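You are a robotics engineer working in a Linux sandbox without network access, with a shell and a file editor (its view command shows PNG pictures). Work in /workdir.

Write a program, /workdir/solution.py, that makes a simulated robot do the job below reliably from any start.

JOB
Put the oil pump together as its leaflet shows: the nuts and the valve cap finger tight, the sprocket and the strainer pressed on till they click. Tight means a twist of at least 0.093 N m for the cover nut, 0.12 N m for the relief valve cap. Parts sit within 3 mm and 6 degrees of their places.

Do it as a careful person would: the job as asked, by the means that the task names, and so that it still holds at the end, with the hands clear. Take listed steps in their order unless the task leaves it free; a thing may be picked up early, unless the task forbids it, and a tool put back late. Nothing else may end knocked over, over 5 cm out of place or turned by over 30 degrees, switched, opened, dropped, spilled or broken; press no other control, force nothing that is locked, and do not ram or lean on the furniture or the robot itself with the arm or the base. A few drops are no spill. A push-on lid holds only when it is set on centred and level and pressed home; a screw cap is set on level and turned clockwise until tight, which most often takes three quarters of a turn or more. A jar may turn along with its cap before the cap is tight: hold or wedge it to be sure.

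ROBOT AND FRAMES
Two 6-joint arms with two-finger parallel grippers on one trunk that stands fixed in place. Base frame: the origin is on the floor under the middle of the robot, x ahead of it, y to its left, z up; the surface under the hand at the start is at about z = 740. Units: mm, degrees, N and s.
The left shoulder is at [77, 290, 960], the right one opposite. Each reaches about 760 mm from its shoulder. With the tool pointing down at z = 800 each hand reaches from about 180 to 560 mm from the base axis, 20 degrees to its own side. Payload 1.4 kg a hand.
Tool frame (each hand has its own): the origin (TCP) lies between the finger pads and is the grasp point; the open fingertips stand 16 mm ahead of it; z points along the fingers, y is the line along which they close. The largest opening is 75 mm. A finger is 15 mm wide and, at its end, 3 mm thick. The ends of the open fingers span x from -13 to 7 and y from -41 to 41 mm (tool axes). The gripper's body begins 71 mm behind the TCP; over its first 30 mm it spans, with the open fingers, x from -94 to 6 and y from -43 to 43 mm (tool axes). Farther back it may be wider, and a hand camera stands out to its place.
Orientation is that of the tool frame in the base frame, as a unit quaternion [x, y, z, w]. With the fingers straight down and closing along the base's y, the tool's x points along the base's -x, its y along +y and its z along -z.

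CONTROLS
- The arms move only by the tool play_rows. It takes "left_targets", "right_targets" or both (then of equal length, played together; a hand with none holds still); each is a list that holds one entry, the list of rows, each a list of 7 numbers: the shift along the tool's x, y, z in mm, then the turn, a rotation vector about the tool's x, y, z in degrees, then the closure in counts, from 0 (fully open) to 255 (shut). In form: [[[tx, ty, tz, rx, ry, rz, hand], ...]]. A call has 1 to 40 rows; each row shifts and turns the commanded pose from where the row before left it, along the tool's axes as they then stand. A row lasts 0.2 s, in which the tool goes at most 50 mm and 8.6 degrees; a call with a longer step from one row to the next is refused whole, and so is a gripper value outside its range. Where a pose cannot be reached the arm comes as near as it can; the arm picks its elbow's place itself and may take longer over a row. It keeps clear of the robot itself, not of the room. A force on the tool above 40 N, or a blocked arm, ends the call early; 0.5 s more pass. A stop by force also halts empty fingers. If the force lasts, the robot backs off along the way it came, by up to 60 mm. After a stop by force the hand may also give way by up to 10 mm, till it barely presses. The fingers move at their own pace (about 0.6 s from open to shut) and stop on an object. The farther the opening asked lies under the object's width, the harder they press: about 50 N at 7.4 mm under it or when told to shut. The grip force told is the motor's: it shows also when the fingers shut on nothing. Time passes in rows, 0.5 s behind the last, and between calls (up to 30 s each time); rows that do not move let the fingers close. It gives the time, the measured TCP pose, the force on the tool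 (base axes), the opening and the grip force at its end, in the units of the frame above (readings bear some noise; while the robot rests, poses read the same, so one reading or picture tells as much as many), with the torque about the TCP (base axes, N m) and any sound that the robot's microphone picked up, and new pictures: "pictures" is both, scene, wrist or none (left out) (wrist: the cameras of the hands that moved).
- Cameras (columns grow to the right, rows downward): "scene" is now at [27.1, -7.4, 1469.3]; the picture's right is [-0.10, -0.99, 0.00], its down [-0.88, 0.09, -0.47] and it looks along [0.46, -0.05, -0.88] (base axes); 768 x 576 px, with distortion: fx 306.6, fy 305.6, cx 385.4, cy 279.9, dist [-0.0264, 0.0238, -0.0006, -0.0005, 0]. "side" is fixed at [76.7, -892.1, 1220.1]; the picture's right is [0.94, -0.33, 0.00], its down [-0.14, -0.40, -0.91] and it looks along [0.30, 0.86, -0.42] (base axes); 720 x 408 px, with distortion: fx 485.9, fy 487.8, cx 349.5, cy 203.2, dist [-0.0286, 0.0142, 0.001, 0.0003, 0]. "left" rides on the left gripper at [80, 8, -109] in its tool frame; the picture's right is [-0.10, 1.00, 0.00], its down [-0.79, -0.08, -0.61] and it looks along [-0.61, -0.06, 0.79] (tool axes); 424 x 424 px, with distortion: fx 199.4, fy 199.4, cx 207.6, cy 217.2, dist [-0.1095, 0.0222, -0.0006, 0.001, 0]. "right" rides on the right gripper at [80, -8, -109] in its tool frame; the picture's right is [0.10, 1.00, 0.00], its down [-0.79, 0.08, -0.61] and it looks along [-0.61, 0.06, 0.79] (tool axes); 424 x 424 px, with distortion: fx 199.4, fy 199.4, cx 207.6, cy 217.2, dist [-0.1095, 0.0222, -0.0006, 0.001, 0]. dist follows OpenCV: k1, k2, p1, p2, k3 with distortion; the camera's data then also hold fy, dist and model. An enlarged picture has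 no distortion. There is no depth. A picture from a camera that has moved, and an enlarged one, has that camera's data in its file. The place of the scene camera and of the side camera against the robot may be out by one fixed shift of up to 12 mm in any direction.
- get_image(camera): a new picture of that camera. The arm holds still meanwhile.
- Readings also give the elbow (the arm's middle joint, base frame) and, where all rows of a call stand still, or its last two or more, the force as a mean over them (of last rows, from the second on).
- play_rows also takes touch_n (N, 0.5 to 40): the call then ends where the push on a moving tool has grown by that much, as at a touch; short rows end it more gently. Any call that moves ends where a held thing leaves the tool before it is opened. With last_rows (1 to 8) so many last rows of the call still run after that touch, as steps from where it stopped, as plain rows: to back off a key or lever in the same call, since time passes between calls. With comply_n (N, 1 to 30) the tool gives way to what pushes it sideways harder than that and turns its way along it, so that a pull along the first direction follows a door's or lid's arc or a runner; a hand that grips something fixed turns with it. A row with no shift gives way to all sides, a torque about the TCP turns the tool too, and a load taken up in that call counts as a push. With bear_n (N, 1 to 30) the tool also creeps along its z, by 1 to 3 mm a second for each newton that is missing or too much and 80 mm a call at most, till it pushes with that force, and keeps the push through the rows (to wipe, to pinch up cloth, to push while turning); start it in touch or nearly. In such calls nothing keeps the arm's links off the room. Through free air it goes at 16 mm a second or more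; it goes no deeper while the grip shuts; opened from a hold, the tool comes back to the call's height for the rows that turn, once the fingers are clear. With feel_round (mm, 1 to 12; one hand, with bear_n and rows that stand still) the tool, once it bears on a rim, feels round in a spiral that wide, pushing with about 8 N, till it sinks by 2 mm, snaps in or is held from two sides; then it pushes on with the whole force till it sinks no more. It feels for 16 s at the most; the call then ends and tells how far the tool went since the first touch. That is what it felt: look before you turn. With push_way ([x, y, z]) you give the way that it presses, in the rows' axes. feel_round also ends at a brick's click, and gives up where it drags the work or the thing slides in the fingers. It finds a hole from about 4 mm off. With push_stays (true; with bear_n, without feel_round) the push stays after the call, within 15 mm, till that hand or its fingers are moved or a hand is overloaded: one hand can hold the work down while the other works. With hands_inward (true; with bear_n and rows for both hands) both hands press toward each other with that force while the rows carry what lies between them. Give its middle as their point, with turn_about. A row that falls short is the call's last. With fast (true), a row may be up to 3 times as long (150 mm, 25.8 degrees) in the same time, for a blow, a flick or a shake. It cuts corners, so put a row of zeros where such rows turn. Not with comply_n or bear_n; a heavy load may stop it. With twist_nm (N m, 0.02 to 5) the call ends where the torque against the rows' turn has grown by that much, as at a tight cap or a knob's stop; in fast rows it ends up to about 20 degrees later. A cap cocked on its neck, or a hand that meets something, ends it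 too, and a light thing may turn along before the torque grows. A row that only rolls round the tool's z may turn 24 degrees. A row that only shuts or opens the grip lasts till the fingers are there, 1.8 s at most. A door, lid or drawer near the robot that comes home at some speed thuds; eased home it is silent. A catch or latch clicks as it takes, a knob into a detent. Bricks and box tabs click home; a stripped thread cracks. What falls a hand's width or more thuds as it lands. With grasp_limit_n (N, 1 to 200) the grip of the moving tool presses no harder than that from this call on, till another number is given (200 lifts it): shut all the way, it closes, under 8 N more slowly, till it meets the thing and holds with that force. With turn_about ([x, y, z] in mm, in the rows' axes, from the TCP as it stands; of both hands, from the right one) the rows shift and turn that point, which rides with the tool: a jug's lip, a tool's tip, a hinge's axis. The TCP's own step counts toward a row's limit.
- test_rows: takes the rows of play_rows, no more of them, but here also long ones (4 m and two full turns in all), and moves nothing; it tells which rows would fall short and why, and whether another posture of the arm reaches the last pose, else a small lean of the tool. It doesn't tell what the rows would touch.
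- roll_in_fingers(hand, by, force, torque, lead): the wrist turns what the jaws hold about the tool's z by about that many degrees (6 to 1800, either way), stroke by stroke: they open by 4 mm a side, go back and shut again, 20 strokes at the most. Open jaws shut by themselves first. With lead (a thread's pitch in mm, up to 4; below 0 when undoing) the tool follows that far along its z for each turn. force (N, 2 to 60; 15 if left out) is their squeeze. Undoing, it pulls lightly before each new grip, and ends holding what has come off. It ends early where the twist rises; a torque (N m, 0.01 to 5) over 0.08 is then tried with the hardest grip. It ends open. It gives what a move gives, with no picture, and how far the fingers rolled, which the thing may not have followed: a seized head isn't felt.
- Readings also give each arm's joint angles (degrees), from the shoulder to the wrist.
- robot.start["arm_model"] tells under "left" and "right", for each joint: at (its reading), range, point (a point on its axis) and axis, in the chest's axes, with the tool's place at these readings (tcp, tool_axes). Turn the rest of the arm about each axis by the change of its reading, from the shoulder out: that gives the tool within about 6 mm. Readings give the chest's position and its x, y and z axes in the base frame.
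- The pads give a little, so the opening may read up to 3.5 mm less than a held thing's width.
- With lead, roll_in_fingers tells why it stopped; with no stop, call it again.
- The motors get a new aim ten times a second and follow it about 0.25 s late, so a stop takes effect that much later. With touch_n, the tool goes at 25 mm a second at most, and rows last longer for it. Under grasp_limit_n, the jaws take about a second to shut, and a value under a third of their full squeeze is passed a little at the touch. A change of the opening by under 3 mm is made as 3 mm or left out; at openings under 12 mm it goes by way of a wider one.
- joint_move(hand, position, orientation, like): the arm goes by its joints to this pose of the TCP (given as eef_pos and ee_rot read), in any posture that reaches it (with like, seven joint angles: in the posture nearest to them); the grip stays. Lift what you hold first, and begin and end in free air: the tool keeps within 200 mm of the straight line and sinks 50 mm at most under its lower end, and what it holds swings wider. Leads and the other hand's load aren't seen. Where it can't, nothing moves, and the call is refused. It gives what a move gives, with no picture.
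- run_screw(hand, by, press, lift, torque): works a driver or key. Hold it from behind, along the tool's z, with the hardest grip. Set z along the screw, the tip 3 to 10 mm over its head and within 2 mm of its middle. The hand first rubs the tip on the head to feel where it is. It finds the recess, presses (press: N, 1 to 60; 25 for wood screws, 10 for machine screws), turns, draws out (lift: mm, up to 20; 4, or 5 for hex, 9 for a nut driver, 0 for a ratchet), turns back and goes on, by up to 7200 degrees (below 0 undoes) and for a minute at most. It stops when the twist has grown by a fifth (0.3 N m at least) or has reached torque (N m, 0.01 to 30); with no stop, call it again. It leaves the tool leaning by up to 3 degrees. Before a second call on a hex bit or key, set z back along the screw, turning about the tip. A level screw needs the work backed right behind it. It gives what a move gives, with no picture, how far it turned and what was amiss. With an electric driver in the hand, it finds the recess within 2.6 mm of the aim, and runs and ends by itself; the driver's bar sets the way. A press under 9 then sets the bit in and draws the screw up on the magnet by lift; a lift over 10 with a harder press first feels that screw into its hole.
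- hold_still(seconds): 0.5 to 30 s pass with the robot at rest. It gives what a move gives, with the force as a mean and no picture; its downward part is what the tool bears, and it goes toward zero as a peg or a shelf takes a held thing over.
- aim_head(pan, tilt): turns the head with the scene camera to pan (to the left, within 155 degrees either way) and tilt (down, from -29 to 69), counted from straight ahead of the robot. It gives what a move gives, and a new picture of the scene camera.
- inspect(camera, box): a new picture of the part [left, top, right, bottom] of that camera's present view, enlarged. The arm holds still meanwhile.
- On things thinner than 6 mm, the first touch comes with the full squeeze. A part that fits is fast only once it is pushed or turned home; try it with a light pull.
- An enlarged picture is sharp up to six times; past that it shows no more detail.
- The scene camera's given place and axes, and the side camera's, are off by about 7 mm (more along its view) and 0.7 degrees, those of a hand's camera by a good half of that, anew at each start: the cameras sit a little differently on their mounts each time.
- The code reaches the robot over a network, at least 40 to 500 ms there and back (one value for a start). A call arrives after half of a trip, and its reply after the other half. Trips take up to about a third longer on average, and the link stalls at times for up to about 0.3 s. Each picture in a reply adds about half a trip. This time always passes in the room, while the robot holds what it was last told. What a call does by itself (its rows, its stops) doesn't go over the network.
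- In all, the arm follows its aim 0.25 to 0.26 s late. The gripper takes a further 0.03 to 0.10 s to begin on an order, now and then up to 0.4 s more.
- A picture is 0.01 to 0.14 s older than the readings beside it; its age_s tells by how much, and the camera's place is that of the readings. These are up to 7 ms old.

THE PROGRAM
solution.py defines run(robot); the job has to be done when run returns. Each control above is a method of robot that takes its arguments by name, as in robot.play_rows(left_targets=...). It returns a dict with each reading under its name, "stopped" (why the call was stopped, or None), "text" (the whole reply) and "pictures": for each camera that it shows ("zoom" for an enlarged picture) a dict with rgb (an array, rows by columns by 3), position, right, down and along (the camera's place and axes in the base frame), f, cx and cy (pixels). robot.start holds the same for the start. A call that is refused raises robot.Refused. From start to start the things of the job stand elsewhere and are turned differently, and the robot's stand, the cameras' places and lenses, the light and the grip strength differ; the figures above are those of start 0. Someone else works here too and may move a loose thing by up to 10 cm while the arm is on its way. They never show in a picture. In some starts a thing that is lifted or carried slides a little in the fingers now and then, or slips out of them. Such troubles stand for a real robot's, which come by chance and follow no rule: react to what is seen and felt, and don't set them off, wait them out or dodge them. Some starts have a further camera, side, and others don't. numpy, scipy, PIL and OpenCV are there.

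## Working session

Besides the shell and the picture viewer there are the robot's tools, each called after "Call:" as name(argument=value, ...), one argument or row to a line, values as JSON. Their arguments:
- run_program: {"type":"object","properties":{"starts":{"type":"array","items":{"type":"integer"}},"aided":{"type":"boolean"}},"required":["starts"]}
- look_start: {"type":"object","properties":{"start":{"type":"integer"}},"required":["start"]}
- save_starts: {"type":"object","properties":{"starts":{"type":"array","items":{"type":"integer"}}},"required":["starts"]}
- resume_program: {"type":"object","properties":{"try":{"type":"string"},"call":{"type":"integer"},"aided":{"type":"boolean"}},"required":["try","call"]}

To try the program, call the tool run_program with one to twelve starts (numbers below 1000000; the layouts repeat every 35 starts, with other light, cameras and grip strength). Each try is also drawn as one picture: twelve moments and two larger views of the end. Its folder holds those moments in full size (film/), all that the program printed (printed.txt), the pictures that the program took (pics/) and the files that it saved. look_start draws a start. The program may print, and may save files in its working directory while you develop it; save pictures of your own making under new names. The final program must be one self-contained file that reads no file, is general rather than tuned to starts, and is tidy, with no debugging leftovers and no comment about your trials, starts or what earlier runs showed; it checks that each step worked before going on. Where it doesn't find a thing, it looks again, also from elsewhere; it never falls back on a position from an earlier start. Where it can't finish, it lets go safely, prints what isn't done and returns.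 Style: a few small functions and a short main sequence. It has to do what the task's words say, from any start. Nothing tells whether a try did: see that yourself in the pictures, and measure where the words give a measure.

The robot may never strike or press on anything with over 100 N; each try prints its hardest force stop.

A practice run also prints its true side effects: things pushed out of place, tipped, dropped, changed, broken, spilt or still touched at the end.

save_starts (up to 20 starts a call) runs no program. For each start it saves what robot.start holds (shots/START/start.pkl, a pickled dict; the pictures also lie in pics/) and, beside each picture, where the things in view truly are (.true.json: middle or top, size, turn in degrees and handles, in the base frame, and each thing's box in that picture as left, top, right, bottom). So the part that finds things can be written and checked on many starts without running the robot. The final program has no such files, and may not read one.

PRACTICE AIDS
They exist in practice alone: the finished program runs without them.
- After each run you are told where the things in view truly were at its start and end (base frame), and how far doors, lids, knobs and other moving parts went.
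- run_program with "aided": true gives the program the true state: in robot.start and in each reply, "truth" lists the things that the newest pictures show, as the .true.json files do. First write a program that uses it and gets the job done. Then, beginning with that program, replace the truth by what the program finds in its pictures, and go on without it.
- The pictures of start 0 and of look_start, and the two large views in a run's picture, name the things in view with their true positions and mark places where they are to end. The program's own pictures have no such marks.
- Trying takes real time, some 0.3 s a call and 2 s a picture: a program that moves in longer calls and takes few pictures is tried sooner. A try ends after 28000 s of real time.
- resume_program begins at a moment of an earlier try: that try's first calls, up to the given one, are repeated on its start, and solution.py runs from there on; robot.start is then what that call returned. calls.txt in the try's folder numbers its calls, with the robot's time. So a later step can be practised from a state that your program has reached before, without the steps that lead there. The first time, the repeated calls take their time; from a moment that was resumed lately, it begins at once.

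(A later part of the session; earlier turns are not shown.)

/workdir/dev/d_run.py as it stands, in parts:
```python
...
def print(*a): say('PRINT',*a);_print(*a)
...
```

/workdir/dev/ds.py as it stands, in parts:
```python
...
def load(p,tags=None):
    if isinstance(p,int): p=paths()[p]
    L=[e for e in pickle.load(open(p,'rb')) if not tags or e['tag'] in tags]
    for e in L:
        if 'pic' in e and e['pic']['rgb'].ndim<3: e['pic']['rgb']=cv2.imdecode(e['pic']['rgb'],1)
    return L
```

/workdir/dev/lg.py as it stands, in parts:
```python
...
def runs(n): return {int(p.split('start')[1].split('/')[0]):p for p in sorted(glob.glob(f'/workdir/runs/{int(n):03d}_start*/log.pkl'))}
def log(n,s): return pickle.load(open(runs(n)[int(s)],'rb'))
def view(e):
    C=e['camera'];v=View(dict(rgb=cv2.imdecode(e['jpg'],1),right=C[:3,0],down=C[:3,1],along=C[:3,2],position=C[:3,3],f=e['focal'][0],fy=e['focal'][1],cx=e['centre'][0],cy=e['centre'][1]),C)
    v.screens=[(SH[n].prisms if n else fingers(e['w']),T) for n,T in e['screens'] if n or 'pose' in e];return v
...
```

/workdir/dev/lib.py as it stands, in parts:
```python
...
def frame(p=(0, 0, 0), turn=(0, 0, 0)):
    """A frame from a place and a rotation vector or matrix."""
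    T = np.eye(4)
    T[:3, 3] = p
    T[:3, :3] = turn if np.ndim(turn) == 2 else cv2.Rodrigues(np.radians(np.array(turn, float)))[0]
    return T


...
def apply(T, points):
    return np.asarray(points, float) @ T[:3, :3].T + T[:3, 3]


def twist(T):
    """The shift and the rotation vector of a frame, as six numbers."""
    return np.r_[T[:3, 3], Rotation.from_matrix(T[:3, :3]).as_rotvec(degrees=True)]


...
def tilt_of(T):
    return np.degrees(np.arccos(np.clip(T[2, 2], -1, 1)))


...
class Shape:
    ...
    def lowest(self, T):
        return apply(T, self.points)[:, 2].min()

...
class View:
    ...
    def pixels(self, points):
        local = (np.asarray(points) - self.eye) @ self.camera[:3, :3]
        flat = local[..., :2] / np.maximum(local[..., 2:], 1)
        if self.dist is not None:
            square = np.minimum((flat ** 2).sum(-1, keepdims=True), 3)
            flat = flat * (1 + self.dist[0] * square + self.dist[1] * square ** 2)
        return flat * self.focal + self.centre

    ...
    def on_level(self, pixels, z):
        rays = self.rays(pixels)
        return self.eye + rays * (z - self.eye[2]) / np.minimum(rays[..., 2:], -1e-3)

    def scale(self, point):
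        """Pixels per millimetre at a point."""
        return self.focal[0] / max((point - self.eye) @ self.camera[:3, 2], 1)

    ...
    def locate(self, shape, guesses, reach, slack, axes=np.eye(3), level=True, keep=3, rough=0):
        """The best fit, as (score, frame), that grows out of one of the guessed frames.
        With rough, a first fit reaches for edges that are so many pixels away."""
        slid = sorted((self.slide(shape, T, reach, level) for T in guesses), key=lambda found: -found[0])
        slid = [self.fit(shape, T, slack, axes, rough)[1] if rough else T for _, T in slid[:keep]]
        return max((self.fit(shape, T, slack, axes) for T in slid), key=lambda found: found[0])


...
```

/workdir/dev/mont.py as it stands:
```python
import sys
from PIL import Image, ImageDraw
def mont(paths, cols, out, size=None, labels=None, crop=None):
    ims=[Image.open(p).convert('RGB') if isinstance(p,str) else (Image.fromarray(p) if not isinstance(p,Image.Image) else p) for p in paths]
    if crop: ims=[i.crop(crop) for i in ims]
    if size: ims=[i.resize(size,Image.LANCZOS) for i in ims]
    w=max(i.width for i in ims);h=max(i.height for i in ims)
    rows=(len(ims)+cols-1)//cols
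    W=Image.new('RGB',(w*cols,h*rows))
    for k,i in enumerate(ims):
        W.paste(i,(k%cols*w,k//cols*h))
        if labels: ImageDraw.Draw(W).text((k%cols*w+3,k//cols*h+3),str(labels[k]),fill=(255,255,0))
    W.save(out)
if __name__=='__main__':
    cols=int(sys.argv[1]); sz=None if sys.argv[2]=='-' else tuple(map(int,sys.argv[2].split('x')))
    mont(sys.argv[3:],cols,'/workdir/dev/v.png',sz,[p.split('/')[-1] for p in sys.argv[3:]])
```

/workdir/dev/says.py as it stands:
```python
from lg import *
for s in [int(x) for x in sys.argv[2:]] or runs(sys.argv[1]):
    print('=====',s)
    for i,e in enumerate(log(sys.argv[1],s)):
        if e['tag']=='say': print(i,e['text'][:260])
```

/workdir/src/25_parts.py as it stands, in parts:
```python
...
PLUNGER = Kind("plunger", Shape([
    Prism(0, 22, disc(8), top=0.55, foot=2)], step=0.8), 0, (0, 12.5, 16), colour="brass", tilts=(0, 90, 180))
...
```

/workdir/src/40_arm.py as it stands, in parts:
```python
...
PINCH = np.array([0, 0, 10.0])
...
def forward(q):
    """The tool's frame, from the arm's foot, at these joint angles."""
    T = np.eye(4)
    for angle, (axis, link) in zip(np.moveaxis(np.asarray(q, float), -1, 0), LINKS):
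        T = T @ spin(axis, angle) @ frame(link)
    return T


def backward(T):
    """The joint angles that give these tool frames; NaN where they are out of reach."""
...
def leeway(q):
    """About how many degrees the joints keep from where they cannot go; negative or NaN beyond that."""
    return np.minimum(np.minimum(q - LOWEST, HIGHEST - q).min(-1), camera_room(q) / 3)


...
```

```bash
cd /workdir; cat src/30_view.py; cat dev/pick.py
```

```text
# ---------------------------------------------------------------- pictures

RESTING = (15, 15, 0.01, 0.01, 0.01, 8)  # how far a thing that stays flat on the table may stray in a fit


class View:
    """A picture, its camera's frame and the solids, as (prisms, frame), that stand in the way."""

    def __init__(self, picture, camera=None, screens=()):
        self.picture, self.rgb = picture, picture["rgb"]
        axes = np.c_[picture["right"], picture["down"], picture["along"]]
        given = frame(picture["position"], Rotation.from_matrix(axes).as_matrix())
        self.camera = given if camera is None else camera
        self.focal = np.array([picture["f"], picture.get("fy", picture["f"])])
        self.centre = np.array([picture["cx"], picture["cy"]])
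        self.dist = picture.get("dist")
        self.extent = np.array(self.rgb.shape[1::-1])
        self.screens, self.maps = list(screens), {}

    def crop(self, pixel, span):
        """The part of the view that covers span mm of the table about a pixel."""
        half = span / 2 * self.scale(self.on_level(pixel, TABLE_Z + 30))
        (x0, y0), (x1, y1) = np.clip([pixel - half, pixel + half], [(0, 0), (9, 9)], [self.extent - 9, self.extent]).astype(int)
        part = View({**self.picture, "rgb": self.rgb[y0:y1, x0:x1]}, self.camera)
        part.focal, part.centre = self.focal, self.centre - (x0, y0)
        part.screens = [solid for solid in self.screens if part.covered([solid]).any()]
        return part

    @property
    def eye(self):
        return self.camera[:3, 3]

    @cached_property
    def light(self):
        return cv2.GaussianBlur(self.rgb.astype(np.float32), (0, 0), 2.15) + 20

    @cached_property
    def slope(self):
        level = cv2.GaussianBlur(self.rgb.astype(np.float32), (0, 0), 0.8)
        return [cv2.Sobel(level, cv2.CV_32F, *order) / 8 for order in ((1, 0), (0, 1))]

    @cached_property
    def colours(self):
        """Masks of the materials in the picture.  The table's own colour sets the white balance."""
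        red, green, blue = (np.log(channel + np.float32(4)) for channel in cv2.split(cv2.blur(self.rgb, (3, 3))))
        u, v = red - green, green - blue
        for _ in range(2):
            warm = (u > 0.11) & (u < 0.4) & (v < u + 0.05)
            if warm.mean() > 0.1:
                u, v = u + 0.205 - np.median(u[warm]), v + 0.14 - np.median(v[warm])
        yellow, brass = v - 0.14 - 0.6 * (u - 0.205), v > np.where(green > np.log(253), 0.2, 0.5)
        return dict(table=(abs(yellow) < 0.065) & (u > 0.09) & (u < 0.38), wood=(yellow > 0.075) & (u > 0.09) & ~brass,
                    brass=brass, red=(u > 0.42) & ~brass, blue=u + v < -0.25, grey=(u < 0.09) & ~brass,
                    white=(u < 0.09) & ~brass & (green > np.median(green) + 0.5))

    def covered(self, solids, margin=0):
        """The mask of the pixels that solids cover, widened by a margin in pixels."""
        mask = np.zeros(self.extent[::-1], np.uint8)
        for prisms, T in solids:
            for prism in prisms:
                hull = cv2.convexHull(self.pixels(apply(T, prism.corners)).clip(-9999, 9999).round().astype(np.int32))
                cv2.fillConvexPoly(mask, hull, 1)
                if margin >= 1:
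                    cv2.polylines(mask, [hull], True, 1, 2 * int(margin))
        return mask > 0

    def box(self, point, size):
        """The picture's box of a size, in pixels, that lies about a point as nearly as it can."""
        half = np.minimum(size, self.extent - 2) / 2
        centre = np.clip(self.pixels(point), half + 0.5, self.extent - half - 0.5)
        return [*map(float, np.r_[centre - half, centre + half])]

    def pixels(self, points):
        local = (np.asarray(points) - self.eye) @ self.camera[:3, :3]
        flat = local[..., :2] / np.maximum(local[..., 2:], 1)
        if self.dist is not None:
            square = np.minimum((flat ** 2).sum(-1, keepdims=True), 3)
            flat = flat * (1 + self.dist[0] * square + self.dist[1] * square ** 2)
        return flat * self.focal + self.centre

    def rays(self, pixels):
        flat = bent = (np.asarray(pixels) - self.centre) / self.focal
        for _ in range(0 if self.dist is None else 6):
            square = (flat ** 2).sum(-1, keepdims=True)
            flat = bent / (1 + self.dist[0] * square + self.dist[1] * square ** 2)
        return unit(np.concatenate([flat, np.ones_like(flat[..., :1])], -1) @ self.camera[:3, :3].T)

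    def on_level(self, pixels, z):
        rays = self.rays(pixels)
        return self.eye + rays * (z - self.eye[2]) / np.minimum(rays[..., 2:], -1e-3)

    def scale(self, point):
        """Pixels per millimetre at a point."""
        return self.focal[0] / max((point - self.eye) @ self.camera[:3, 2], 1)

    def inside(self, pixels, border=3):
        return ((pixels >= border) & (pixels < self.extent - border)).all(-1)

    def depths(self, T, reach, count):
        """The frame, moved toward and away from the camera by up to reach mm."""
        return [frame(unit(T[:3, 3] - self.eye) * shift) @ T for shift in np.linspace(-reach, reach, count)]

    def trace(self, shape, T, most=900):
        """The shape's edge points in sight: their model places, pixels and normals in the picture."""
        k = shape.seen(T, self.eye, most)
        points = apply(T, shape.points[k])
        pixels = self.pixels(points)
        shown = self.inside(pixels) & ~blocked(self.screens, points, self.eye)
        k, points, pixels = k[shown], points[shown], pixels[shown]
        along = self.pixels(points + 0.1 * shape.tangents[k] @ T[:3, :3].T) - pixels
        return shape.points[k], pixels, unit(along[:, ::-1] * (1, -1) + 1e-12)

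    def shows(self, shape, T):
        """The share of the shape that neither the screens nor the picture's border hide."""
        return len(self.trace(shape, T, 200)[0]) / max(len(shape.seen(T, self.eye, 200)), 1)

    def edges_near(self, pixels, normals, reach):
        """For each pixel, the offset along its normal to the likeliest edge, and that edge's strength."""
        steps = np.arange(-np.ceil(2 * reach) - 1, np.ceil(2 * reach) + 2) / 2
        lines = (pixels[:, None] + steps[:, None] * normals[:, None]).astype(np.float32)
        light = cv2.remap(self.light, lines, None, cv2.INTER_NEAREST, borderMode=cv2.BORDER_REPLICATE)
        gx, gy = (cv2.remap(slope, lines, None, cv2.INTER_CUBIC) / light.mean(1, keepdims=True) for slope in self.slope)
        nx, ny = normals.T.astype(np.float32)[:, :, None, None]
        across, along = norm(gx * nx + gy * ny, axis=2), norm(gx * ny - gy * nx, axis=2)
        left, mid, right = across[:, :-2], across[:, 1:-1], across[:, 2:]
        strength = edginess(mid, along[:, 1:-1]) * ((mid >= left) & (mid > right))
        best = np.arange(len(pixels)), (strength / (1 + (1.5 * steps[1:-1] / reach) ** 2)).argmax(1)
        bulge = np.minimum(left[best] - 2 * mid[best] + right[best], -1e-9)
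        return steps[1:-1][best[1]] + np.clip((left[best] - right[best]) / bulge / 4, -0.5, 0.5), strength[best]

    def edge_maps(self, shrink):
        """Widened edge strength for eight directions, at a reduced size."""
        if shrink not in self.maps:
            gx, gy = (cv2.resize(slope / self.light, None, fx=1 / shrink, fy=1 / shrink, interpolation=cv2.INTER_AREA)
                      * np.float32(np.sqrt(shrink)) for slope in self.slope)
            parts = [norm(gx * np.float32(np.cos(a)) + gy * np.float32(np.sin(a)), axis=2)
                     for a in np.arange(8) * np.pi / 8]
            maps = [edginess(parts[k], parts[(k + 4) % 8]) for k in range(8)]
            self.maps[shrink] = [cv2.GaussianBlur(cv2.dilate(m, np.ones((2, 2))), (0, 0), 0.8) for m in maps]
        return self.maps[shrink]

    def slide(self, shape, T, reach, level=True):
        """Slides the shape over the picture by up to reach mm to where it meets the most edges.
        Returns (score, frame); it keeps its height if level, else it swings about the camera."""
        middle = apply(T, shape.middle)
        scale = self.scale(middle)
        shrink = int(np.clip(round(min(scale * shape.size / 45, 4)), 1, 4))
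        _, pixels, normals = self.trace(shape, T, 220)
        if len(pixels) < 12:
            return 0.0, T
        maps, r = self.edge_maps(shrink), int(reach * scale / shrink) + 1
        height, width = maps[0].shape
        votes = np.zeros((2 * r + 1, 2 * r + 1), np.float32)
        ways = np.round(np.arctan2(normals[:, 1], normals[:, 0]) * 8 / np.pi).astype(int) % 8
        for (x, y), way in zip(((pixels + 0.5) / shrink + 0.5).astype(int).tolist(), ways.tolist()):
            x0, x1, y0, y1 = max(x - r, 0), min(x + r + 1, width), max(y - r, 0), min(y + r + 1, height)
            votes[y0 - y + r:y1 - y + r, x0 - x + r:x1 - x + r] += maps[way][y0:y1, x0:x1]
        shift = (np.array(np.unravel_index(votes.argmax(), votes.shape))[::-1] - r) * shrink
        target = self.pixels(middle) + shift
        ray = self.rays(target)
        if level and ray[2] < -0.35:
            T = frame(self.on_level(target, middle[2]) - middle) @ T
        else:
            T = turned_about(T, self.eye, np.degrees(np.cross(unit(middle - self.eye), ray)))
        return float(votes.max() / len(pixels)), T

    def fit(self, shape, T, slack, axes=np.eye(3), reach=5.0, prior=None):
        """Draws the shape's edges onto the picture's.  slack is how far the shape may stray from
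        the prior (or T) along and about the axes.  Returns (share of edges found, frame)."""
        prior = T if prior is None else prior
        pivot = frame(apply(prior, shape.middle), axes)
        stray = twist(inv(pivot) @ T @ inv(prior) @ pivot)
        stiffness = 1 / np.square(slack)
        score = 0.0
        for reach in np.maximum(reach * np.array([1, 0.8, 0.6, 0.45, 0.35, 0.25, 0]), 1.5):
            model, pixels, normals = self.trace(shape, T)
            if len(model) < 12:
                return 0.0, T
            offsets, strength = self.edges_near(pixels, normals, reach)

            def misses(x):
                moved = pivot @ frame(x[:3], x[3:]) @ inv(pivot) @ prior
                return ((self.pixels(apply(moved, model)) - pixels) * normals).sum(1) - offsets

            miss = misses(stray)
            slopes = np.stack([misses(stray + 0.01 * e) - miss for e in np.eye(6)], 1) / 0.01
            for _ in range(3):
                weight = strength / (1 + (miss / (0.4 * reach)) ** 2) ** 1.5 * min(1, 150 / len(miss))
                weighted = slopes.T * weight / (reach / 2) ** 2
                step = -np.linalg.solve(weighted @ slopes + np.diag(stiffness), weighted @ miss + stiffness * stray)
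                stray, miss = stray + step, miss + slopes @ step
            T = pivot @ frame(stray[:3], stray[3:]) @ inv(pivot) @ prior
            score = float(np.mean(strength * (abs(miss) < 1)))
        return score, T

    def locate(self, shape, guesses, reach, slack, axes=np.eye(3), level=True, keep=3, rough=0):
        """The best fit, as (score, frame), that grows out of one of the guessed frames.
        With rough, a first fit reaches for edges that are so many pixels away."""
        slid = sorted((self.slide(shape, T, reach, level) for T in guesses), key=lambda found: -found[0])
        slid = [self.fit(shape, T, slack, axes, rough)[1] if rough else T for _, T in slid[:keep]]
        return max((self.fit(shape, T, slack, axes) for T in slid), key=lambda found: found[0])


def edginess(across, along):
    """Edge strength, 0 to 1, from the picture's slope across an edge and along it."""
    strength = np.maximum(across - 1.5 * along, 0)
    return strength / (strength + 0.02)


from lg import *
out=[]
for a in sys.argv[2:]:
    s,i=a.split(':');L=log(sys.argv[1],s)
    for j in i.split(','): out.append(L[int(j)])
n=len(out);looks(out,list(range(n)),min(n,5),380,guess=True)
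```

```bash
cd /workdir/dev; export OPENBLAS_NUM_THREADS=1; python3 - <<'E'
from lg import *
ims=[];lab=[]
for n,s,i in [(19,101,658),(19,77,681),(20,53,1069),(20,58,602),(22,109,848),(22,64,672),(22,64,719)]+[(22,s,None) for s in (68,105,106,108,114)]:
    L=log(n,s)
    if i is None: i=next(i for i,e in enumerate(L) if e['tag']=='say' and 'recognised plunger' in e['text'])
    e=L[i-1];v=view(e);T=e['fits'][0][3];c=v.pixels(apply(T,(0,0,11)));r=22*v.scale(T[:3,3])
    k=320/(2*r);M=np.array([[k,0,160-k*c[0]],[0,k,160-k*c[1]]])
    ims.append(cv2.warpAffine(v.rgb,M,(320,320),flags=cv2.INTER_CUBIC));lab.append(f"{n}/{s} tilt {tilt_of(T):.0f} low {PLUNGER.shape.lowest(T):.0f}")
mont(ims,4,'/workdir/dev/v.png',None,lab)
E
python3 - <<'E'
import json,glob
t=json.load(open(glob.glob('/workdir/shots/4/pics/*scene*.true.json')[0]))
print([x for x in t['things'] if 'plunger' in x['name']], t.keys())
E
```

```text
[{'name': 'relief plunger', 'centre': [401.0, 82.0, 751.0], 'size': [16.0, 16.0, 22.0], 'yaw': -10.0, 'tilt': 0, 'foot_top_z': [740.0, 762.0], 'box': [357, 287, 365, 297]}] dict_keys(['time_s', 'things'])
```

View /workdir/dev/v.png

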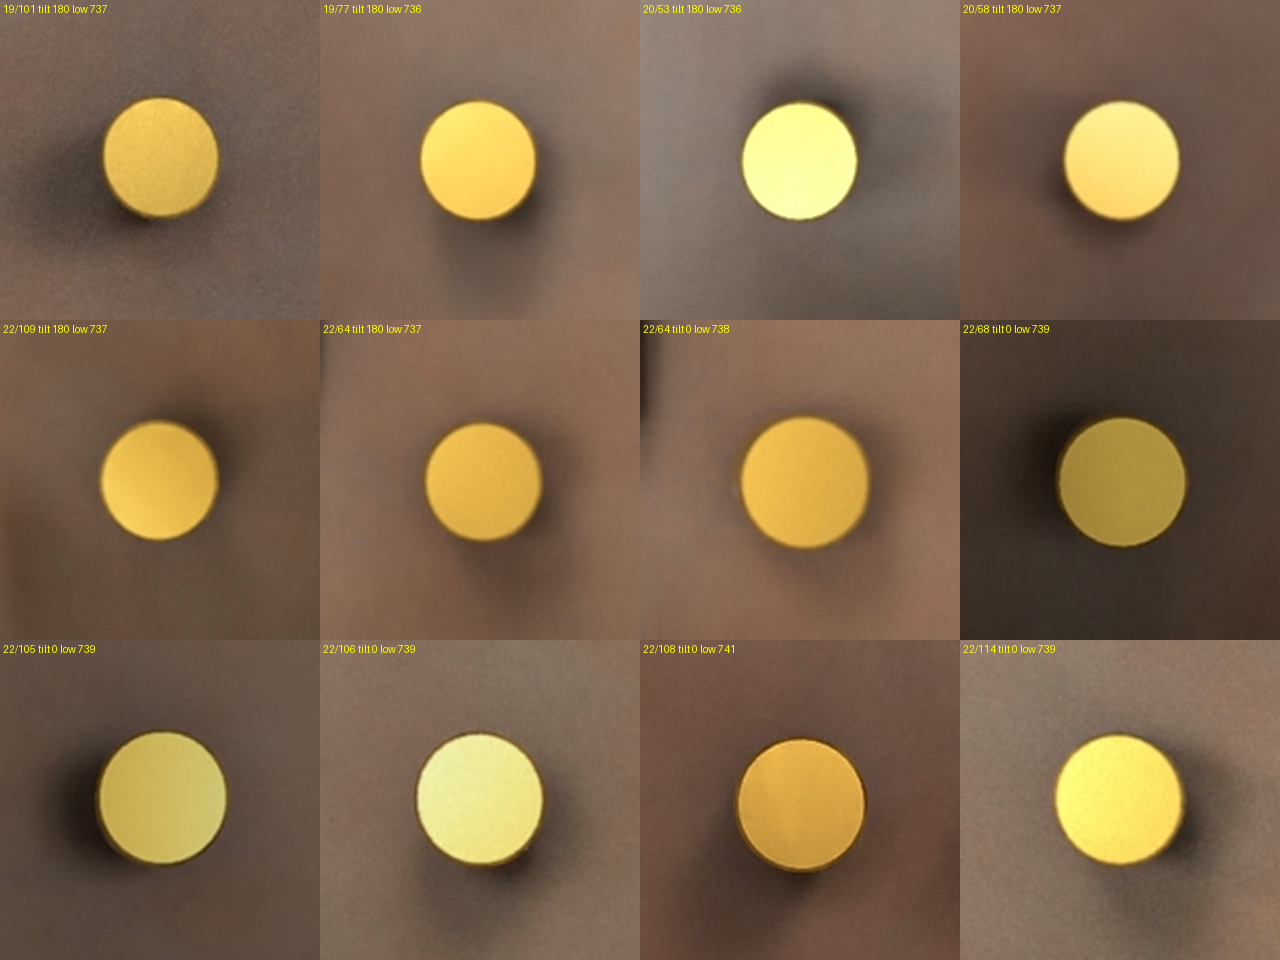

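```bash
cd /workdir/dev; export OPENBLAS_NUM_THREADS=1; python3 - <<'E'
import json,glob,collections
C=collections.defaultdict(collections.Counter)
for d in sorted(glob.glob('/workdir/shots/*')):
    seen={}
    for f in glob.glob(d+'/pics/*.true.json'):
        for x in json.load(open(f))['things']:
            if 'tilt' in x: seen[x['name'],tuple(x['centre'])]=x['tilt']
    for (n,c),t in seen.items(): C[n][t]+=1
for n,c in C.items(): print(n,dict(c))
E
for a in "19 101" "19 77" "20 101" "20 53" "20 58" "22 109"; do echo == $a; python3 says.py $a | sed -n '/>> plunger/,/>> spring/p' | grep -E "recognised|plan|PRINT" | cut -c1-110; done; ls /workdir/runs/022_start109/pics | tail -5
```

```text
oil pump body {0: 35}
drive gear {0: 33, 90: 1, 108: 1}
idler gear {0: 34, 90: 1}
pump cover {0: 35}
relief plunger {0: 34, 90: 1}
relief spring {0: 34, 90: 1}
cover nut {0: 105}
drive sprocket {0: 26, 22: 1, 21: 2, 29: 1, 23: 1, 36: 1, 34: 1, 27: 1, 37: 1}
relief valve cap {0: 33, 46: 1, 104: 1}
pickup strainer {74: 33, 75: 1, 0: 1}
gear board {0: 35}
valve board {0: 34}
oil pump leaflet {0: 5}
== 19 101
658   recognised plunger 1.62 [ 358.2 -340.8  758.6] tilt 180 low 736.6
661 plan plunger right final=False grip 12.5 tilt 180>90 cost 39.3 lean 52>38 q [-25.  25. 165. -57. -33. -29.
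684   recognised plunger 1.48 [321.9  76.5 747.2] tilt 89 low 739.3
687 plan plunger right final=True grip 12.5 tilt 89>0 cost 10.3 lean 37>52 q [  45.   55.   77.   53.  -38. -1
== 19 77
681   recognised plunger 1.49 [ 439.1 -436.   758.4] tilt 180 low 736.4
684 plan plunger right final=False grip 12.5 tilt 180>90 cost 52.6 lean 52>38 q [-36.  34. 130. -14. -45. -53.
705   recognised plunger 1.48 [ 361.9 -192.6  748.9] tilt 90 low 740.8
708 plan plunger right final=True grip 12.5 tilt 90>0 cost 9.9 lean 31>59 q [ 47.  44. 112.  36.  27. -57.] [ 
== 20 101
601   recognised plunger 1.49 [ 357.7 -341.2  758.3] tilt 180 low 736.3
604 plan plunger right final=False grip 12.5 tilt 180>90 cost 55.2 lean 52>38 q [-30.  23. 158. -36. -44. -47.
632   recognised plunger 1.46 [319.7  76.5 746.7] tilt 90 low 738.7
635 plan plunger right final=True grip 12.5 tilt 90>0 cost 10.3 lean 37>53 q [  46.   54.   78.   51.  -38. -1
== 20 53
1069   recognised plunger 1.41 [ 438.7 -104.6  758. ] tilt 180 low 736.0
1072 plan plunger left final=False grip 12.5 tilt 180>90 cost 52.6 lean 52>38 q [-47.  50. 103. -24.  -1.  -5.
1096   recognised plunger 1.46 [316.6  76.7 746.7] tilt 89 low 738.7
1099 plan plunger left final=True grip 12.5 tilt 89>0 cost 9.6 lean 31>58 q [-16.  45. 110.  34.  31. -75.] [-
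== 20 58
602   recognised plunger 1.33 [ 277.6 -329.4  759. ] tilt 180 low 737.0
605 plan plunger left final=False grip 12.5 tilt 180>90 cost 52.6 lean 52>38 q [-73.  71.  55.  -1.   4.   4.]
632   recognised plunger 1.49 [261.  157.2 747.9] tilt 89 low 739.9
635 plan plunger left final=True grip 12.5 tilt 89>0 cost 10.3 lean 46>43 q [-12.  17. 156.  -4.  47.  81.] [-
== 22 109
848   recognised plunger 1.49 [411.9 101.  759.1] tilt 180 low 737.1
851 plan plunger left final=False grip 12.5 tilt 180>90 cost 55.5 lean 52>38 q [-48.  35. 127. -12. -46. -52.]
879   recognised plunger 1.34 [361.2 161.3 747.2] tilt 89 low 739.2
882 plan plunger left final=True grip 12.5 tilt 89>0 cost 9.7 lean 31>58 q [ -5.  47. 106.  41.  27. -61.] [-3
985_zoom.png
996_zoom.json
996_zoom.png
997_zoom.json
997_zoom.png
```

```bash
cd /workdir; cat src/20_shapes.py; ls runs/022_start109/pics | sed 's/^[0-9]*_//' | sort | uniq -c; ls runs/022_start109/film
```

```text
# ---------------------------------------------------------------- shapes

def disc(r, x=0, y=0, n=24):
    a = np.arange(n) * 2 * np.pi / n
    return np.c_[x + r * np.cos(a), y + r * np.sin(a)]


def hexagon(across):
    return disc(across / np.sqrt(3), n=6)


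def box(x0, x1, y0, y1):
    return np.array([(x1, y1), (x0, y1), (x0, y0), (x1, y0)], float)


def oblong(length, width, r, n=6):
    centres = box(r - length / 2, length / 2 - r, r - width / 2, width / 2 - r)
    quarters = [np.radians(np.linspace(0, 90, n) + 90 * k) for k in range(4)]
    return np.vstack([c + r * np.c_[np.cos(a), np.sin(a)] for c, a in zip(centres, quarters)])


def toothed(count, flank):
    """A wheel's outline; flank lists (radius, half width) from a tooth's root to its tip."""
    tooth = np.array([(r, -w) for r, w in flank] + flank[::-1])
    return np.vstack([tooth @ spin(2, 360 * k / count)[:2, :2].T for k in range(count)])


@dataclass
class Prism:
    """An outline with holes between two heights.  top, foot and mouth give the chamfers
    at the outline's ends and the holes' upper ends; None leaves that edge out."""
    z0: float
    z1: float
    outline: np.ndarray
    top: float = 0
    foot: float = 0
    holes: tuple = ()
    mouth: float = 0

    def __post_init__(self):
        loops = [self.outline] + [hole[::-1] for hole in self.holes]
        self.loops = [loop[norm(loop - np.roll(loop, 1, 0), axis=1) > 0.05] for loop in loops]
        self.corners = np.array([(*p, z) for p in self.outline for z in (self.z0, self.z1)])
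        self.sides = np.vstack([np.c_[loop, np.roll(loop, -1, 0) - loop] for loop in self.loops])

    def blocks(self, points, eye):
        """Which of the points this prism hides from the eye."""
        ray = eye - points
        ends = (np.array([[self.z0 + 0.05], [self.z1 - 0.05]]) - points[:, 2]) / (ray[:, 2] + 1e-9)
        near, far = np.maximum(ends.min(0), 0), np.minimum(ends.max(0), 1)
        k = np.flatnonzero(near < far)
        x, y, dx, dy = self.sides.T
        x, y, rx, ry = x - points[k, :1], y - points[k, 1:2], ray[k, :1], ray[k, 1:2]
        det = rx * dy - ry * dx + 1e-12
        along_side, along_ray = (x * ry - y * rx) / det, (x * dy - y * dx) / det
        crossed = (along_side >= 0) & (along_side < 1)
        before = (crossed & (along_ray < near[k, None])).sum(1)
        hidden = np.zeros(len(points), bool)
        hidden[k] = (before % 2 == 1) | ((crossed & (along_ray < far[k, None])).sum(1) > before)
        return hidden

    def edges(self):
        """Yields start, end, the step off the solid, both faces' normals, and whether the edge is smooth."""
        for k, loop in enumerate(self.loops):
            top, foot = (self.mouth, None if self.foot is None else 0) if k else (self.top, self.foot)
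            loop = np.c_[loop, np.zeros(len(loop))]
            normal = np.cross(unit(np.roll(loop, -1, 0) - loop), UP)
            before = np.roll(normal, 1, 0)
            bend = (normal * before).sum(1)
            mitre = (normal + before) / (1 + bend[:, None])
            for z, chamfer, way in ((self.z1, top, UP), (self.z0, foot, -UP)):
                if chamfer is not None:
                    ring = loop - mitre * chamfer + z * UP
                    for a, b, n in zip(ring, np.roll(ring, -1, 0), normal):
                        yield a, b, n * (chamfer + 0.1), way, n + way * (chamfer > 0), False
                if chamfer:
                    ring = loop + z * UP - way * chamfer
                    for a, b, n in zip(ring, np.roll(ring, -1, 0), normal):
                        yield a, b, n * 0.1 + way * chamfer, n, n + way, False
            for p, m, n0, n1, smooth in zip(loop, mitre, before, normal, bend > 0.6):
                yield p + (self.z0 + (foot or 0)) * UP, p + (self.z1 - (top or 0)) * UP, m * 0.1, n0, n1, smooth


def blocked(solids, points, eye):
    """Which points are hidden from the eye by the solids, each given as (prisms, frame)."""
    hidden = np.zeros(len(points), bool)
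    for prisms, T in solids:
        local, origin = apply(inv(T), points), apply(inv(T), eye)
        for prism in prisms:
            hidden |= prism.blocks(local, origin)
    return hidden


class Shape:
    """Prisms and loose wires, with points spread along their edges."""

    def __init__(self, prisms=(), wires=(), step=1.5):
        self.prisms = list(prisms)
        edges = [edge for prism in prisms for edge in prism.edges()]
        edges += [(a, b, *np.zeros((3, 3)), False) for wire in wires for a, b in zip(wire, wire[1:])]
        start, end, off, *faces, smooth = (np.array(column) for column in zip(*edges))
        counts = np.maximum(1, np.round(norm(end - start, axis=1) / step)).astype(int)
        edge = np.repeat(np.arange(len(edges)), counts)
        part = np.concatenate([(np.arange(n) + 0.5) / n for n in counts])
        self.points = start[edge] + part[:, None] * (end - start)[edge]
        self.tangents, self.off, self.smooth = unit(end - start)[edge], off[edge], smooth[edge]
        self.faces = np.array(faces)[:, edge]
        self.middle = (self.points.min(0) + self.points.max(0)) / 2
        self.size = 2 * norm(self.points - self.middle, axis=1).max()

    def lowest(self, T):
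        return apply(T, self.points)[:, 2].min()

    def seen(self, T, eye, most=None):
        """Indices of the edge points that show from the eye when the shape stands at T."""
        eye = apply(inv(T), eye)
        facing = ((eye - self.points) * self.faces).sum(2)
        k = np.flatnonzero((facing.max(0) >= 0) & ~(self.smooth & (facing.min(0) > 0)))
        if most and len(k) > most:
            k = k[np.linspace(0, len(k) - 1, most).astype(int)]
        for prism in self.prisms:
            k = k[~prism.blocks(self.points[k] + self.off[k], eye)]
        return k


      1 left.json
      1 left.png
      1 right.json
      1 right.png
      5 scene.json
      5 scene.png
      1 side.json
      1 side.png
    235 zoom.json
    235 zoom.png
00_0s.png
01_68s.png
02_112s.png
03_188s.png
04_284s.png
05_450s.png
06_618s.png
07_852s.png
08_1049s.png
09_1291s.png
10_1515s.png
11_1791s.png
```

```bash
cd /workdir/dev; export OPENBLAS_NUM_THREADS=1; python3 - <<'E'
from lg import *
import lib
ims=[];lab=[];res=[]
for n in range(15,23):
  for s in runs(n):
    L=log(n,s)
    for i,e in enumerate(L):
      if e['tag']=='say' and 'recognised plunger' in e['text'] and float(e['text'].split()[2])>0.7:
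        e=L[i-1];v=view(e);T=e['fits'][0][3]
        mid=apply(T,(0,0,11));F=T@frame((0,0,22),(180,0,0))
        lean=3 if 45<tilt_of(T)<135 else .1
        if lean<1: T,F=[frame(v.on_level(v.pixels(mid),751)-(0,0,11))@frame((0,0,22*k),(180*k,0,0)) for k in (0,1)]
        sc=[v.locate(PLUNGER.shape,[G],2,(15,15,1,lean,lean,15))[0] for G in (T,F)]
        res.append((lean>1,n,s,i,*np.round(sc,2)))
        if lean>1:
            c=v.pixels(mid);r=20*v.scale(mid);k=240/(2*r);M=np.array([[k,0,120-k*c[0]],[0,k,120-k*c[1]]])
            im=cv2.warpAffine(v.rgb,M,(240,240),flags=cv2.INTER_CUBIC);p=M@np.r_[v.pixels(apply(T,(0,0,-4))),1];cv2.circle(im,tuple(int(x) for x in p),4,(0,255,0),-1)
            ims.append(im);lab.append(f"{n}/{s} {sc[0]:.2f} v {sc[1]:.2f}")
print('upright: score up / flipped');print([(float(r[4]),float(r[5])) for r in res if not r[0]])
mont(ims,5,'/workdir/dev/v.png',None,lab)
E
```

```text
upright: score up / flipped
[(0.67, 0.51), (0.48, 0.34), (0.64, 0.71), (0.58, 0.59), (0.47, 0.58), (0.71, 0.63), (0.46, 0.48), (0.57, 0.59), (0.57, 0.59), (0.74, 0.61), (0.46, 0.58), (0.67, 0.72), (0.6, 0.58), (0.49, 0.58), (0.54, 0.36), (0.72, 0.51), (0.68, 0.51), (0.48, 0.58), (0.52, 0.57), (0.61, 0.49), (0.57, 0.39), (0.64, 0.56), (0.62, 0.51), (0.46, 0.47), (0.42, 0.37), (0.56, 0.64), (0.68, 0.59), (0.56, 0.38), (0.65, 0.6), (0.66, 0.54), (0.76, 0.65), (0.64, 0.6), (0.47, 0.57), (0.63, 0.57), (0.63, 0.46), (0.53, 0.44), (0.71, 0.5), (0.53, 0.59), (0.63, 0.42), (0.56, 0.64), (0.53, 0.52), (0.58, 0.63)]
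```

View /workdir/dev/v.png

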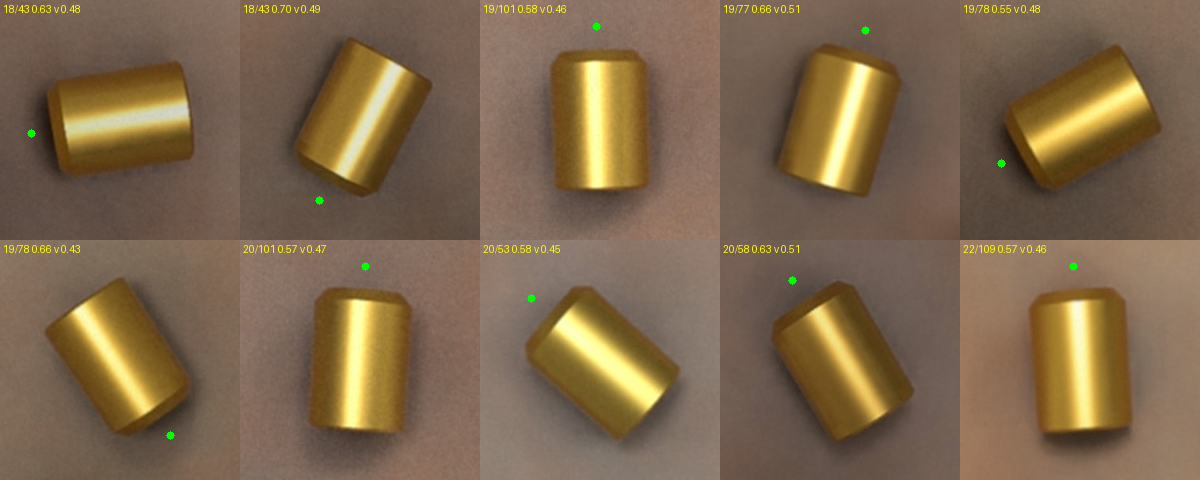

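```bash
cd /workdir/dev; export OPENBLAS_NUM_THREADS=1; python3 - <<'E'
from lg import *
D=[];W=[];Z=[]
for n in (21,22):
  for s in runs(n):
    L=log(n,s);last={}
    for i,e in enumerate(L):
      if e['tag']!='move': continue
      h=e['hand']
      if 'travel' in e['by'][-2:] and h in last and 'aim' in last[h] and not last[h]['stopped']:
        d=twist(inv(forward(last[h]['q']))@last[h]['aim']);D.append((norm(d[:3]),norm(d[3:]),n,s,i,'/'.join(last[h]['by'][-4:-1])))
      if 'aim' in e and not e['stopped']:
        d=twist(inv(forward(e['q']))@e['aim']);lw=leeway(backward(e['aim']))
        if not lw>-3: W.append((n,s,i,'/'.join(e['by'][-4:-1]),np.round([norm(d[:3]),norm(d[3:]),lw],1),e['q'].round()))
      if 'wantpose' in e and not e['stopped']:
        err=apply(e['pose'],PINCH)-apply(e['wantpose'],PINCH)
        if norm(err[:2])>14: Z.append((n,s,i,'/'.join(e['by'][-4:-1]),err,e['q'].round()))
      last[h]=e
A=np.array([d[:2] for d in D]);print(len(A),np.percentile(A,[50,90,99,100],axis=0).T)
for d in sorted(D,key=lambda d:-d[0]-3*d[1])[:10]: print(np.round(d[:2],1),*d[2:])
print('beyond reach',len(W))
import collections
print(collections.Counter((w[0],w[1],w[3]) for w in W))
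print('big sideways misses',len(Z))
for z in Z[:40]: print(*z)
E
```

```text
Traceback (most recent call last):
  File "<stdin>", line 18, in <module>
IndexError: index -1 is out of bounds for axis 0 with size 0
```

```bash
cd /workdir/dev; export OPENBLAS_NUM_THREADS=1; cat > drift.py <<'E'
from lg import *
import collections
D=[];W=[];Z=[]
for n in map(int,sys.argv[1:]):
  for s in runs(n):
    L=log(n,s);last={}
    for i,e in enumerate(L):
      if e['tag']!='move': continue
      h=e['hand'];by='/'.join([x for x in e['by'] if x not in('play','note','slide')][-2:])
      if by.endswith('travel') and h in last and 'aim' in last[h] and not last[h]['stopped']:
        d=twist(inv(forward(last[h]['q']))@last[h]['aim']);D.append((norm(d[:3]),norm(d[3:]),n,s,i,last[h]['b']))
      if 'aim' in e and not e['stopped']:
        d=twist(inv(forward(e['q']))@e['aim']);lw=leeway(backward(e['aim']))
        if not lw>-3: W.append((n,s,i,by,np.round([norm(d[:3]),norm(d[3:]),lw],1),e['q'].round()))
      if 'wantpose' in e and not e['stopped']:
        err=apply(e['pose'],PINCH)-apply(e['wantpose'],PINCH)
        if norm(err[:2])>14: Z.append((n,s,i,by,err,e['q'].round()))
      last[h]=e;e['b']=by
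A=np.array([d[:2] for d in D]);print(len(A),np.percentile(A,[50,90,99,100],axis=0).T)
for d in sorted(D,key=lambda d:-d[0]-3*d[1])[:10]: print(np.round(d[:2],1),*d[2:])
print('beyond reach',len(W))
print(dict(collections.Counter((w[0],w[1],w[3]) for w in W)))
print('big sideways misses',len(Z))
for z in Z[:40]: print(*z)
E
python3 drift.py 21 22
```

```text
2044 [[ 2.8  6.9 18.6 38.6]
 [ 0.5  1.   2.8 13.6]]
[34.3 13.6] 22 64 690 take/rise
[38.6 10.8] 22 64 707 clear_hands/rise
[35.5  7.5] 21 64 362 clear_hands/rise
[35.1  1.5] 21 61 733 move/travel
[28.   3.2] 21 61 742 park/travel
[32.1  1.4] 21 61 737 move/travel
[26.1  3.2] 21 61 745 park/travel
[24.1  3.1] 21 116 67 take/rise
[22.8  3.4] 22 68 68 take/rise
[28.6  1.4] 21 61 732 move/travel
beyond reach 15
{(21, 116, 'put_in/rise'): 1, (21, 116, 'tighten/open_to'): 1, (21, 63, 'put_in/rise'): 1, (21, 63, 'tighten/open_to'): 1, (21, 64, 'clear_hands/rise'): 1, (21, 67, 'put_in/rise'): 1, (22, 64, 'close_in/approach'): 2, (22, 64, 'take/close_in'): 4, (22, 64, 'clasp/open_to'): 1, (22, 64, 'take/rise'): 2}
big sideways misses 7
21 64 361 clear_hands/rise [28.  24.8 -7.4] [43. 69. 18. 79. 24. 89.]
21 67 204 put_in/rise [ 14.1 -11.7  -6.6] [-37.  66.  30.  83.  16. 111.]
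21 68 110 insert/approach [ 16.7 -11.5  30.7] [-47.  24. 104.  29. -10. -22.]
21 68 111 insert/approach [ 15.7 -12.7  24.7] [-47.  26. 104.  29. -10. -22.]
22 64 679 close_in/approach [45.1  3.8  7.6] [   4.   82.   23.   76.  -53. -105.]
22 64 680 close_in/approach [16.7  2.2 -6.6] [   4.   82.   29.   77.  -54. -105.]
22 64 706 clear_hands/rise [24.3  2.2 -1.4] [   3.   76.   29.   77.  -55. -107.]
```

```bash
cd /workdir/dev; export OPENBLAS_NUM_THREADS=1; python3 - <<'E'
from lg import *
for n in (21,22):
  for s in runs(n):
    L=log(n,s)
    for i,e in enumerate(L):
      if e['tag']=='move' and 'travel' in e['by'] and 'aim' in e and not e['stopped']:
        d=apply(forward(e['q']),PINCH)-apply(e['aim'],PINCH)
        if norm(d)>15: print(n,s,i,e['hand'],e['by'][-5:-2],d,e['q'].round(),backward(e['aim']).round(),e['F'],apply(e['pose'],PINCH),e['text'][:0])
E
```

```text
21 116 67 left ['hover', 'move', 'travel'] [ -7.8   5.2 -13.8] [-24.  33. 101.  -6.  20.  16.] [-24.  33. 100.  -8.  21.  16.] [-0.7, 0.2, -2.2] [547.5  33.  870.1] 
21 61 731 right ['overlook', 'move', 'travel'] [-1.1 -4.6 28.1] [ 56.  25. 108.  70.   6. -13.] [ 56.  31. 108.  66.   6. -13.] [0.8, 0.3, 0.1] [ 225.2 -143.9  861.6] 
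21 61 732 right ['overlook', 'move', 'travel'] [-3.2 -5.3 34.5] [ 61.  43.  76.  66.  23. -77.] [ 61.  48.  75.  64.  23. -77.] [-0.4, -0.6, 0.7] [370.7   3.3 865.7] 
21 61 734 right ['overlook', 'move', 'travel'] [-2.2 -5.5 24.5] [-43.  -2. 137.  60. -18.  42.] [-41.  -0. 141.  53. -17.  45.] [-0.4, -0.2, 1.0] [ 231.9 -335.   874.9] 
21 61 735 right ['overlook', 'move', 'travel'] [-1.7 -5.  31.7] [  8.  52.  67.  84. -20.  33.] [  9.  56.  67.  80. -19.  34.] [0.0, 0.1, 0.3] [ 410.8 -170.4  855.3] 
21 61 737 right ['overlook', 'move', 'travel'] [-2.1 -4.5 26.6] [-23.  33.  92.  70. -21.  43.] [-22.  36.  94.  66. -20.  45.] [0.4, 0.2, 1.2] [ 397.  -338.9  875.9] 
21 61 739 right ['overlook', 'move', 'travel'] [-0.6 -1.9 18.4] [-35.  31. 103.  68.   9. -20.] [-34.  34. 105.  64.  10. -19.] [0.8, -0.5, -0.9] [ 248.7 -475.   843.9] 
21 61 741 right ['move', 'park', 'travel'] [  8.5 -24.7   9.3] [-44. -15. 105.  88.  -0.  -6.] [-40. -22. 112.  86.   0.  -0.] [1.3, 0.2, 0.7] [ 193.5 -419.1 1018.9] 
21 61 744 right ['move', 'park', 'travel'] [  8.6 -23.6   5.9] [-43. -15. 106.  87.  -0.  -6.] [-40. -22. 112.  86.   0.  -0.] [-0.1, -0.7, 1.3] [ 193.6 -418.  1015.5] 
21 61 747 right ['overlook', 'move', 'travel'] [ 10.6 -13.7  -1. ] [-45.  28.  98.  58.  25. -82.] [-45.  24. 105.  54.  25. -79.] [-0.4, 0.2, 0.4] [ 249.2 -633.4  878.5] 
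21 61 756 right ['overlook', 'move', 'travel'] [ 13.   -3.5 -12.6] [ -24.   47.   59.   59.   22. -109.] [ -23.   42.   67.   54.   24. -107.] [1.0, -0.7, 0.4] [ 529.1 -612.1  915.8] 
21 61 759 right ['overlook', 'move', 'travel'] [ 19.5 -11.2   3.7] [-41.  61.  41.  67.  31. -85.] [-42.  54.  55.  60.  32. -84.] [-1.9, 1.8, 3.2] [ 401.8 -753.7  899.1] 
21 64 362 right ['survey', 'park', 'travel'] [ 302.8  431.9 -130.1] [43. 62. 30. 81. 24. 89.] [-40. -22. 112.  86.   0.  -0.] [3.2, 2.1, -0.6] [473.8  39.5 877.8] 
21 68 107 left ['hover', 'move', 'travel'] [ 14.3 -11.6  25.5] [-47.  24. 104.  30. -10. -22.] [-47.  26. 105.  30.  -9. -22.] [-1.0, 1.0, 10.8] [352.8  -7.6 858.9] 
22 64 694 right ['hover', 'move', 'travel'] [26.1  0.  -2.3] [   3.   77.   31.   78.  -55. -108.] [   3.   76.   34.   83.  -55. -108.] [-4.1, 0.9, -0.9] [ 577.2 -143.8  787.6] 
```

```bash
cd /workdir/dev; export OPENBLAS_NUM_THREADS=1; python3 - <<'E'
from lg import *
L=log(21,61)
for i in range(712,733):
    e=L[i]
    if e['tag']=='move' and e['hand']=='right':
        d=apply(forward(e['q']),PINCH)-apply(e['aim'],PINCH) if 'aim' in e else None
        print(i,e['t'],e['by'][-5:-2],d,e['q'].round(),backward(e['aim']).round() if 'aim' in e else '',e['stopped'],e['extra'], e['text'][:150].replace('\n',' | '))
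import collections
C=collections.Counter()
for n in (20,21,22):
  for s in runs(n):
    for e in log(n,s):
      if e['tag']=='move':
        for k,v in e['extra'].items(): C[k,__import__('re').sub(r'[-\d.]+','#',str(v))[:150]]+=1
        if e['stopped']: C['STOP',__import__('re').sub(r'[-\d.]+','#',e['stopped'])[:150]]+=1
for k,v in C.most_common(30): print(v,k)
E
```

```text
712 1549.3 ['fill', 'clear_hands', 'open_to'] [-0.1  0.2  0.9] [-43.  52.  49.  55.   6.   2.] [-43.  52.  49.  55.   6.   2.] None {} time_s: 1549.3 | left_eef_pos: [161.6, 390.7, 1020.4] | left_ee_rot: [-0.343, 0.939, 0.013, 0.031] | left_force: [0.5, -1.5, -0.2] | left_mean force: [0.4, -0
713 1551.5 ['rise', 'slide', 'slide'] [0.3 0.1 3.2] [-43.  53.  39.  63.   6.   2.] [-43.  53.  39.  63.   6.   2.] None {} time_s: 1551.5 | left_eef_pos: [161.6, 390.7, 1020.4] | left_ee_rot: [-0.343, 0.939, 0.013, 0.031] | left_force: [-0.1, -0.1, 0.2] | left_wrist_torque: [0.01,
714 1556.0 ['survey', 'park', 'travel'] [ 0.7 -2.4 -0.4] [-40. -22. 112.  85.   0.  -0.] [-40. -22. 112.  86.   0.  -0.] None {} time_s: 1556.0 | left_eef_pos: [161.6, 390.7, 1020.4] | left_ee_rot: [-0.343, 0.939, 0.013, 0.031] | left_force: [-0.3, -0.7, -0.6] | left_mean force: [0.1, -
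716 1561.1 ['prepare', 'survey', 'survey'] [-0.1 -0.9  0.5] [-80. -22. 112.  86.   0.  -0.] [-80. -22. 112.  86.  -0.   0.] None {} time_s: 1561.1 | left_eef_pos: [81.6, 437.8, 1021.7] | left_ee_rot: [-0.639, 0.768, 0.026, 0.025] | left_force: [-0.1, 1.0, 0.4] | left_wrist_torque: [0.0, -0
719 1577.5 ['survey', 'park', 'travel'] [-1.6 -0.3 -0.2] [-41. -22. 112.  86.  -0.  -0.] [-40. -22. 112.  86.   0.  -0.] None {} time_s: 1577.5 | left_eef_pos: [161.6, 390.6, 1021.2] | left_ee_rot: [-0.346, 0.938, 0.01, 0.028] | left_force: [-0.9, -0.6, -1.3] | left_mean force: [-0.87, 
723 1595.1 ['overlook', 'move', 'travel'] [ 0.  -3.5  1. ] [-17.  49.  73.  76.  -9.  22.] [-16.  49.  74.  76.  -9.  23.] None {} time_s: 1595.1 | left_eef_pos: [161.9, 390.8, 1021.5] | left_ee_rot: [-0.346, 0.938, 0.01, 0.029] | left_force: [-0.9, 0.0, -0.3] | left_mean force: [-0.29, -
725 1603.1 ['overlook', 'move', 'travel'] [-0.7 -0.6  2.2] [ 16.  58.  52.  58.  21. -98.] [ 16.  59.  50.  60.  21. -98.] None {} time_s: 1603.1 | left_eef_pos: [162.3, 390.5, 1021.4] | left_ee_rot: [-0.344, 0.938, 0.011, 0.029] | left_force: [-0.5, -0.2, -0.3] | left_mean force: [-0.28,
728 1609.7 ['overlook', 'move', 'travel'] [ 2.3  0.5 -3.2] [-39.  52.  70.  72.  24. -57.] [-39.  51.  70.  72.  25. -57.] None {} time_s: 1609.7 | left_eef_pos: [162.4, 390.5, 1021.4] | left_ee_rot: [-0.344, 0.938, 0.011, 0.029] | left_force: [-0.3, -0.4, 0.6] | left_mean force: [-0.45, 
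731 1616.6 ['overlook', 'move', 'travel'] [-1.1 -4.6 28.1] [ 56.  25. 108.  70.   6. -13.] [ 56.  31. 108.  66.   6. -13.] None {} time_s: 1616.6 | left_eef_pos: [162.4, 390.5, 1021.5] | left_ee_rot: [-0.344, 0.938, 0.011, 0.03] | left_force: [0.1, -0.2, 0.0] | left_wrist_torque: [0.02, 0
732 1620.9 ['overlook', 'move', 'travel'] [-3.2 -5.3 34.5] [ 61.  43.  76.  66.  23. -77.] [ 61.  48.  75.  64.  23. -77.] None {} time_s: 1620.9 | left_eef_pos: [162.5, 390.5, 1021.5] | left_ee_rot: [-0.344, 0.938, 0.011, 0.03] | left_force: [-0.3, -0.8, 0.1] | left_mean force: [-0.13, 0
882 ('stops so far', '#, the hardest at # N')
169 ('STOP', 'stopped in row # (right hand): the torque grew by the amount asked; the commanded pose is now the measured one')
94 ('STOP', 'stopped in row # (left hand): the torque grew by the amount asked; the commanded pose is now the measured one')
62 ('heard', 'snap')
5 ('stops so far', '#')
2 ('STOP', 'stopped in row # (left hand): the force on the tool passed its limit at # N (the readings are from after the stop); the commanded pose is now the meas')
2 ('STOP', 'stopped in row # (right hand): the held thing left the tool; the commanded pose is now the measured one')
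1 ('STOP', 'stopped in row # (right hand): the arm was blocked; the commanded pose is now the measured one')
1 ('STOP', 'stopped in row # (right hand): the force on the tool passed its limit at # N (the readings are from after the stop); the commanded pose is now the mea')
```

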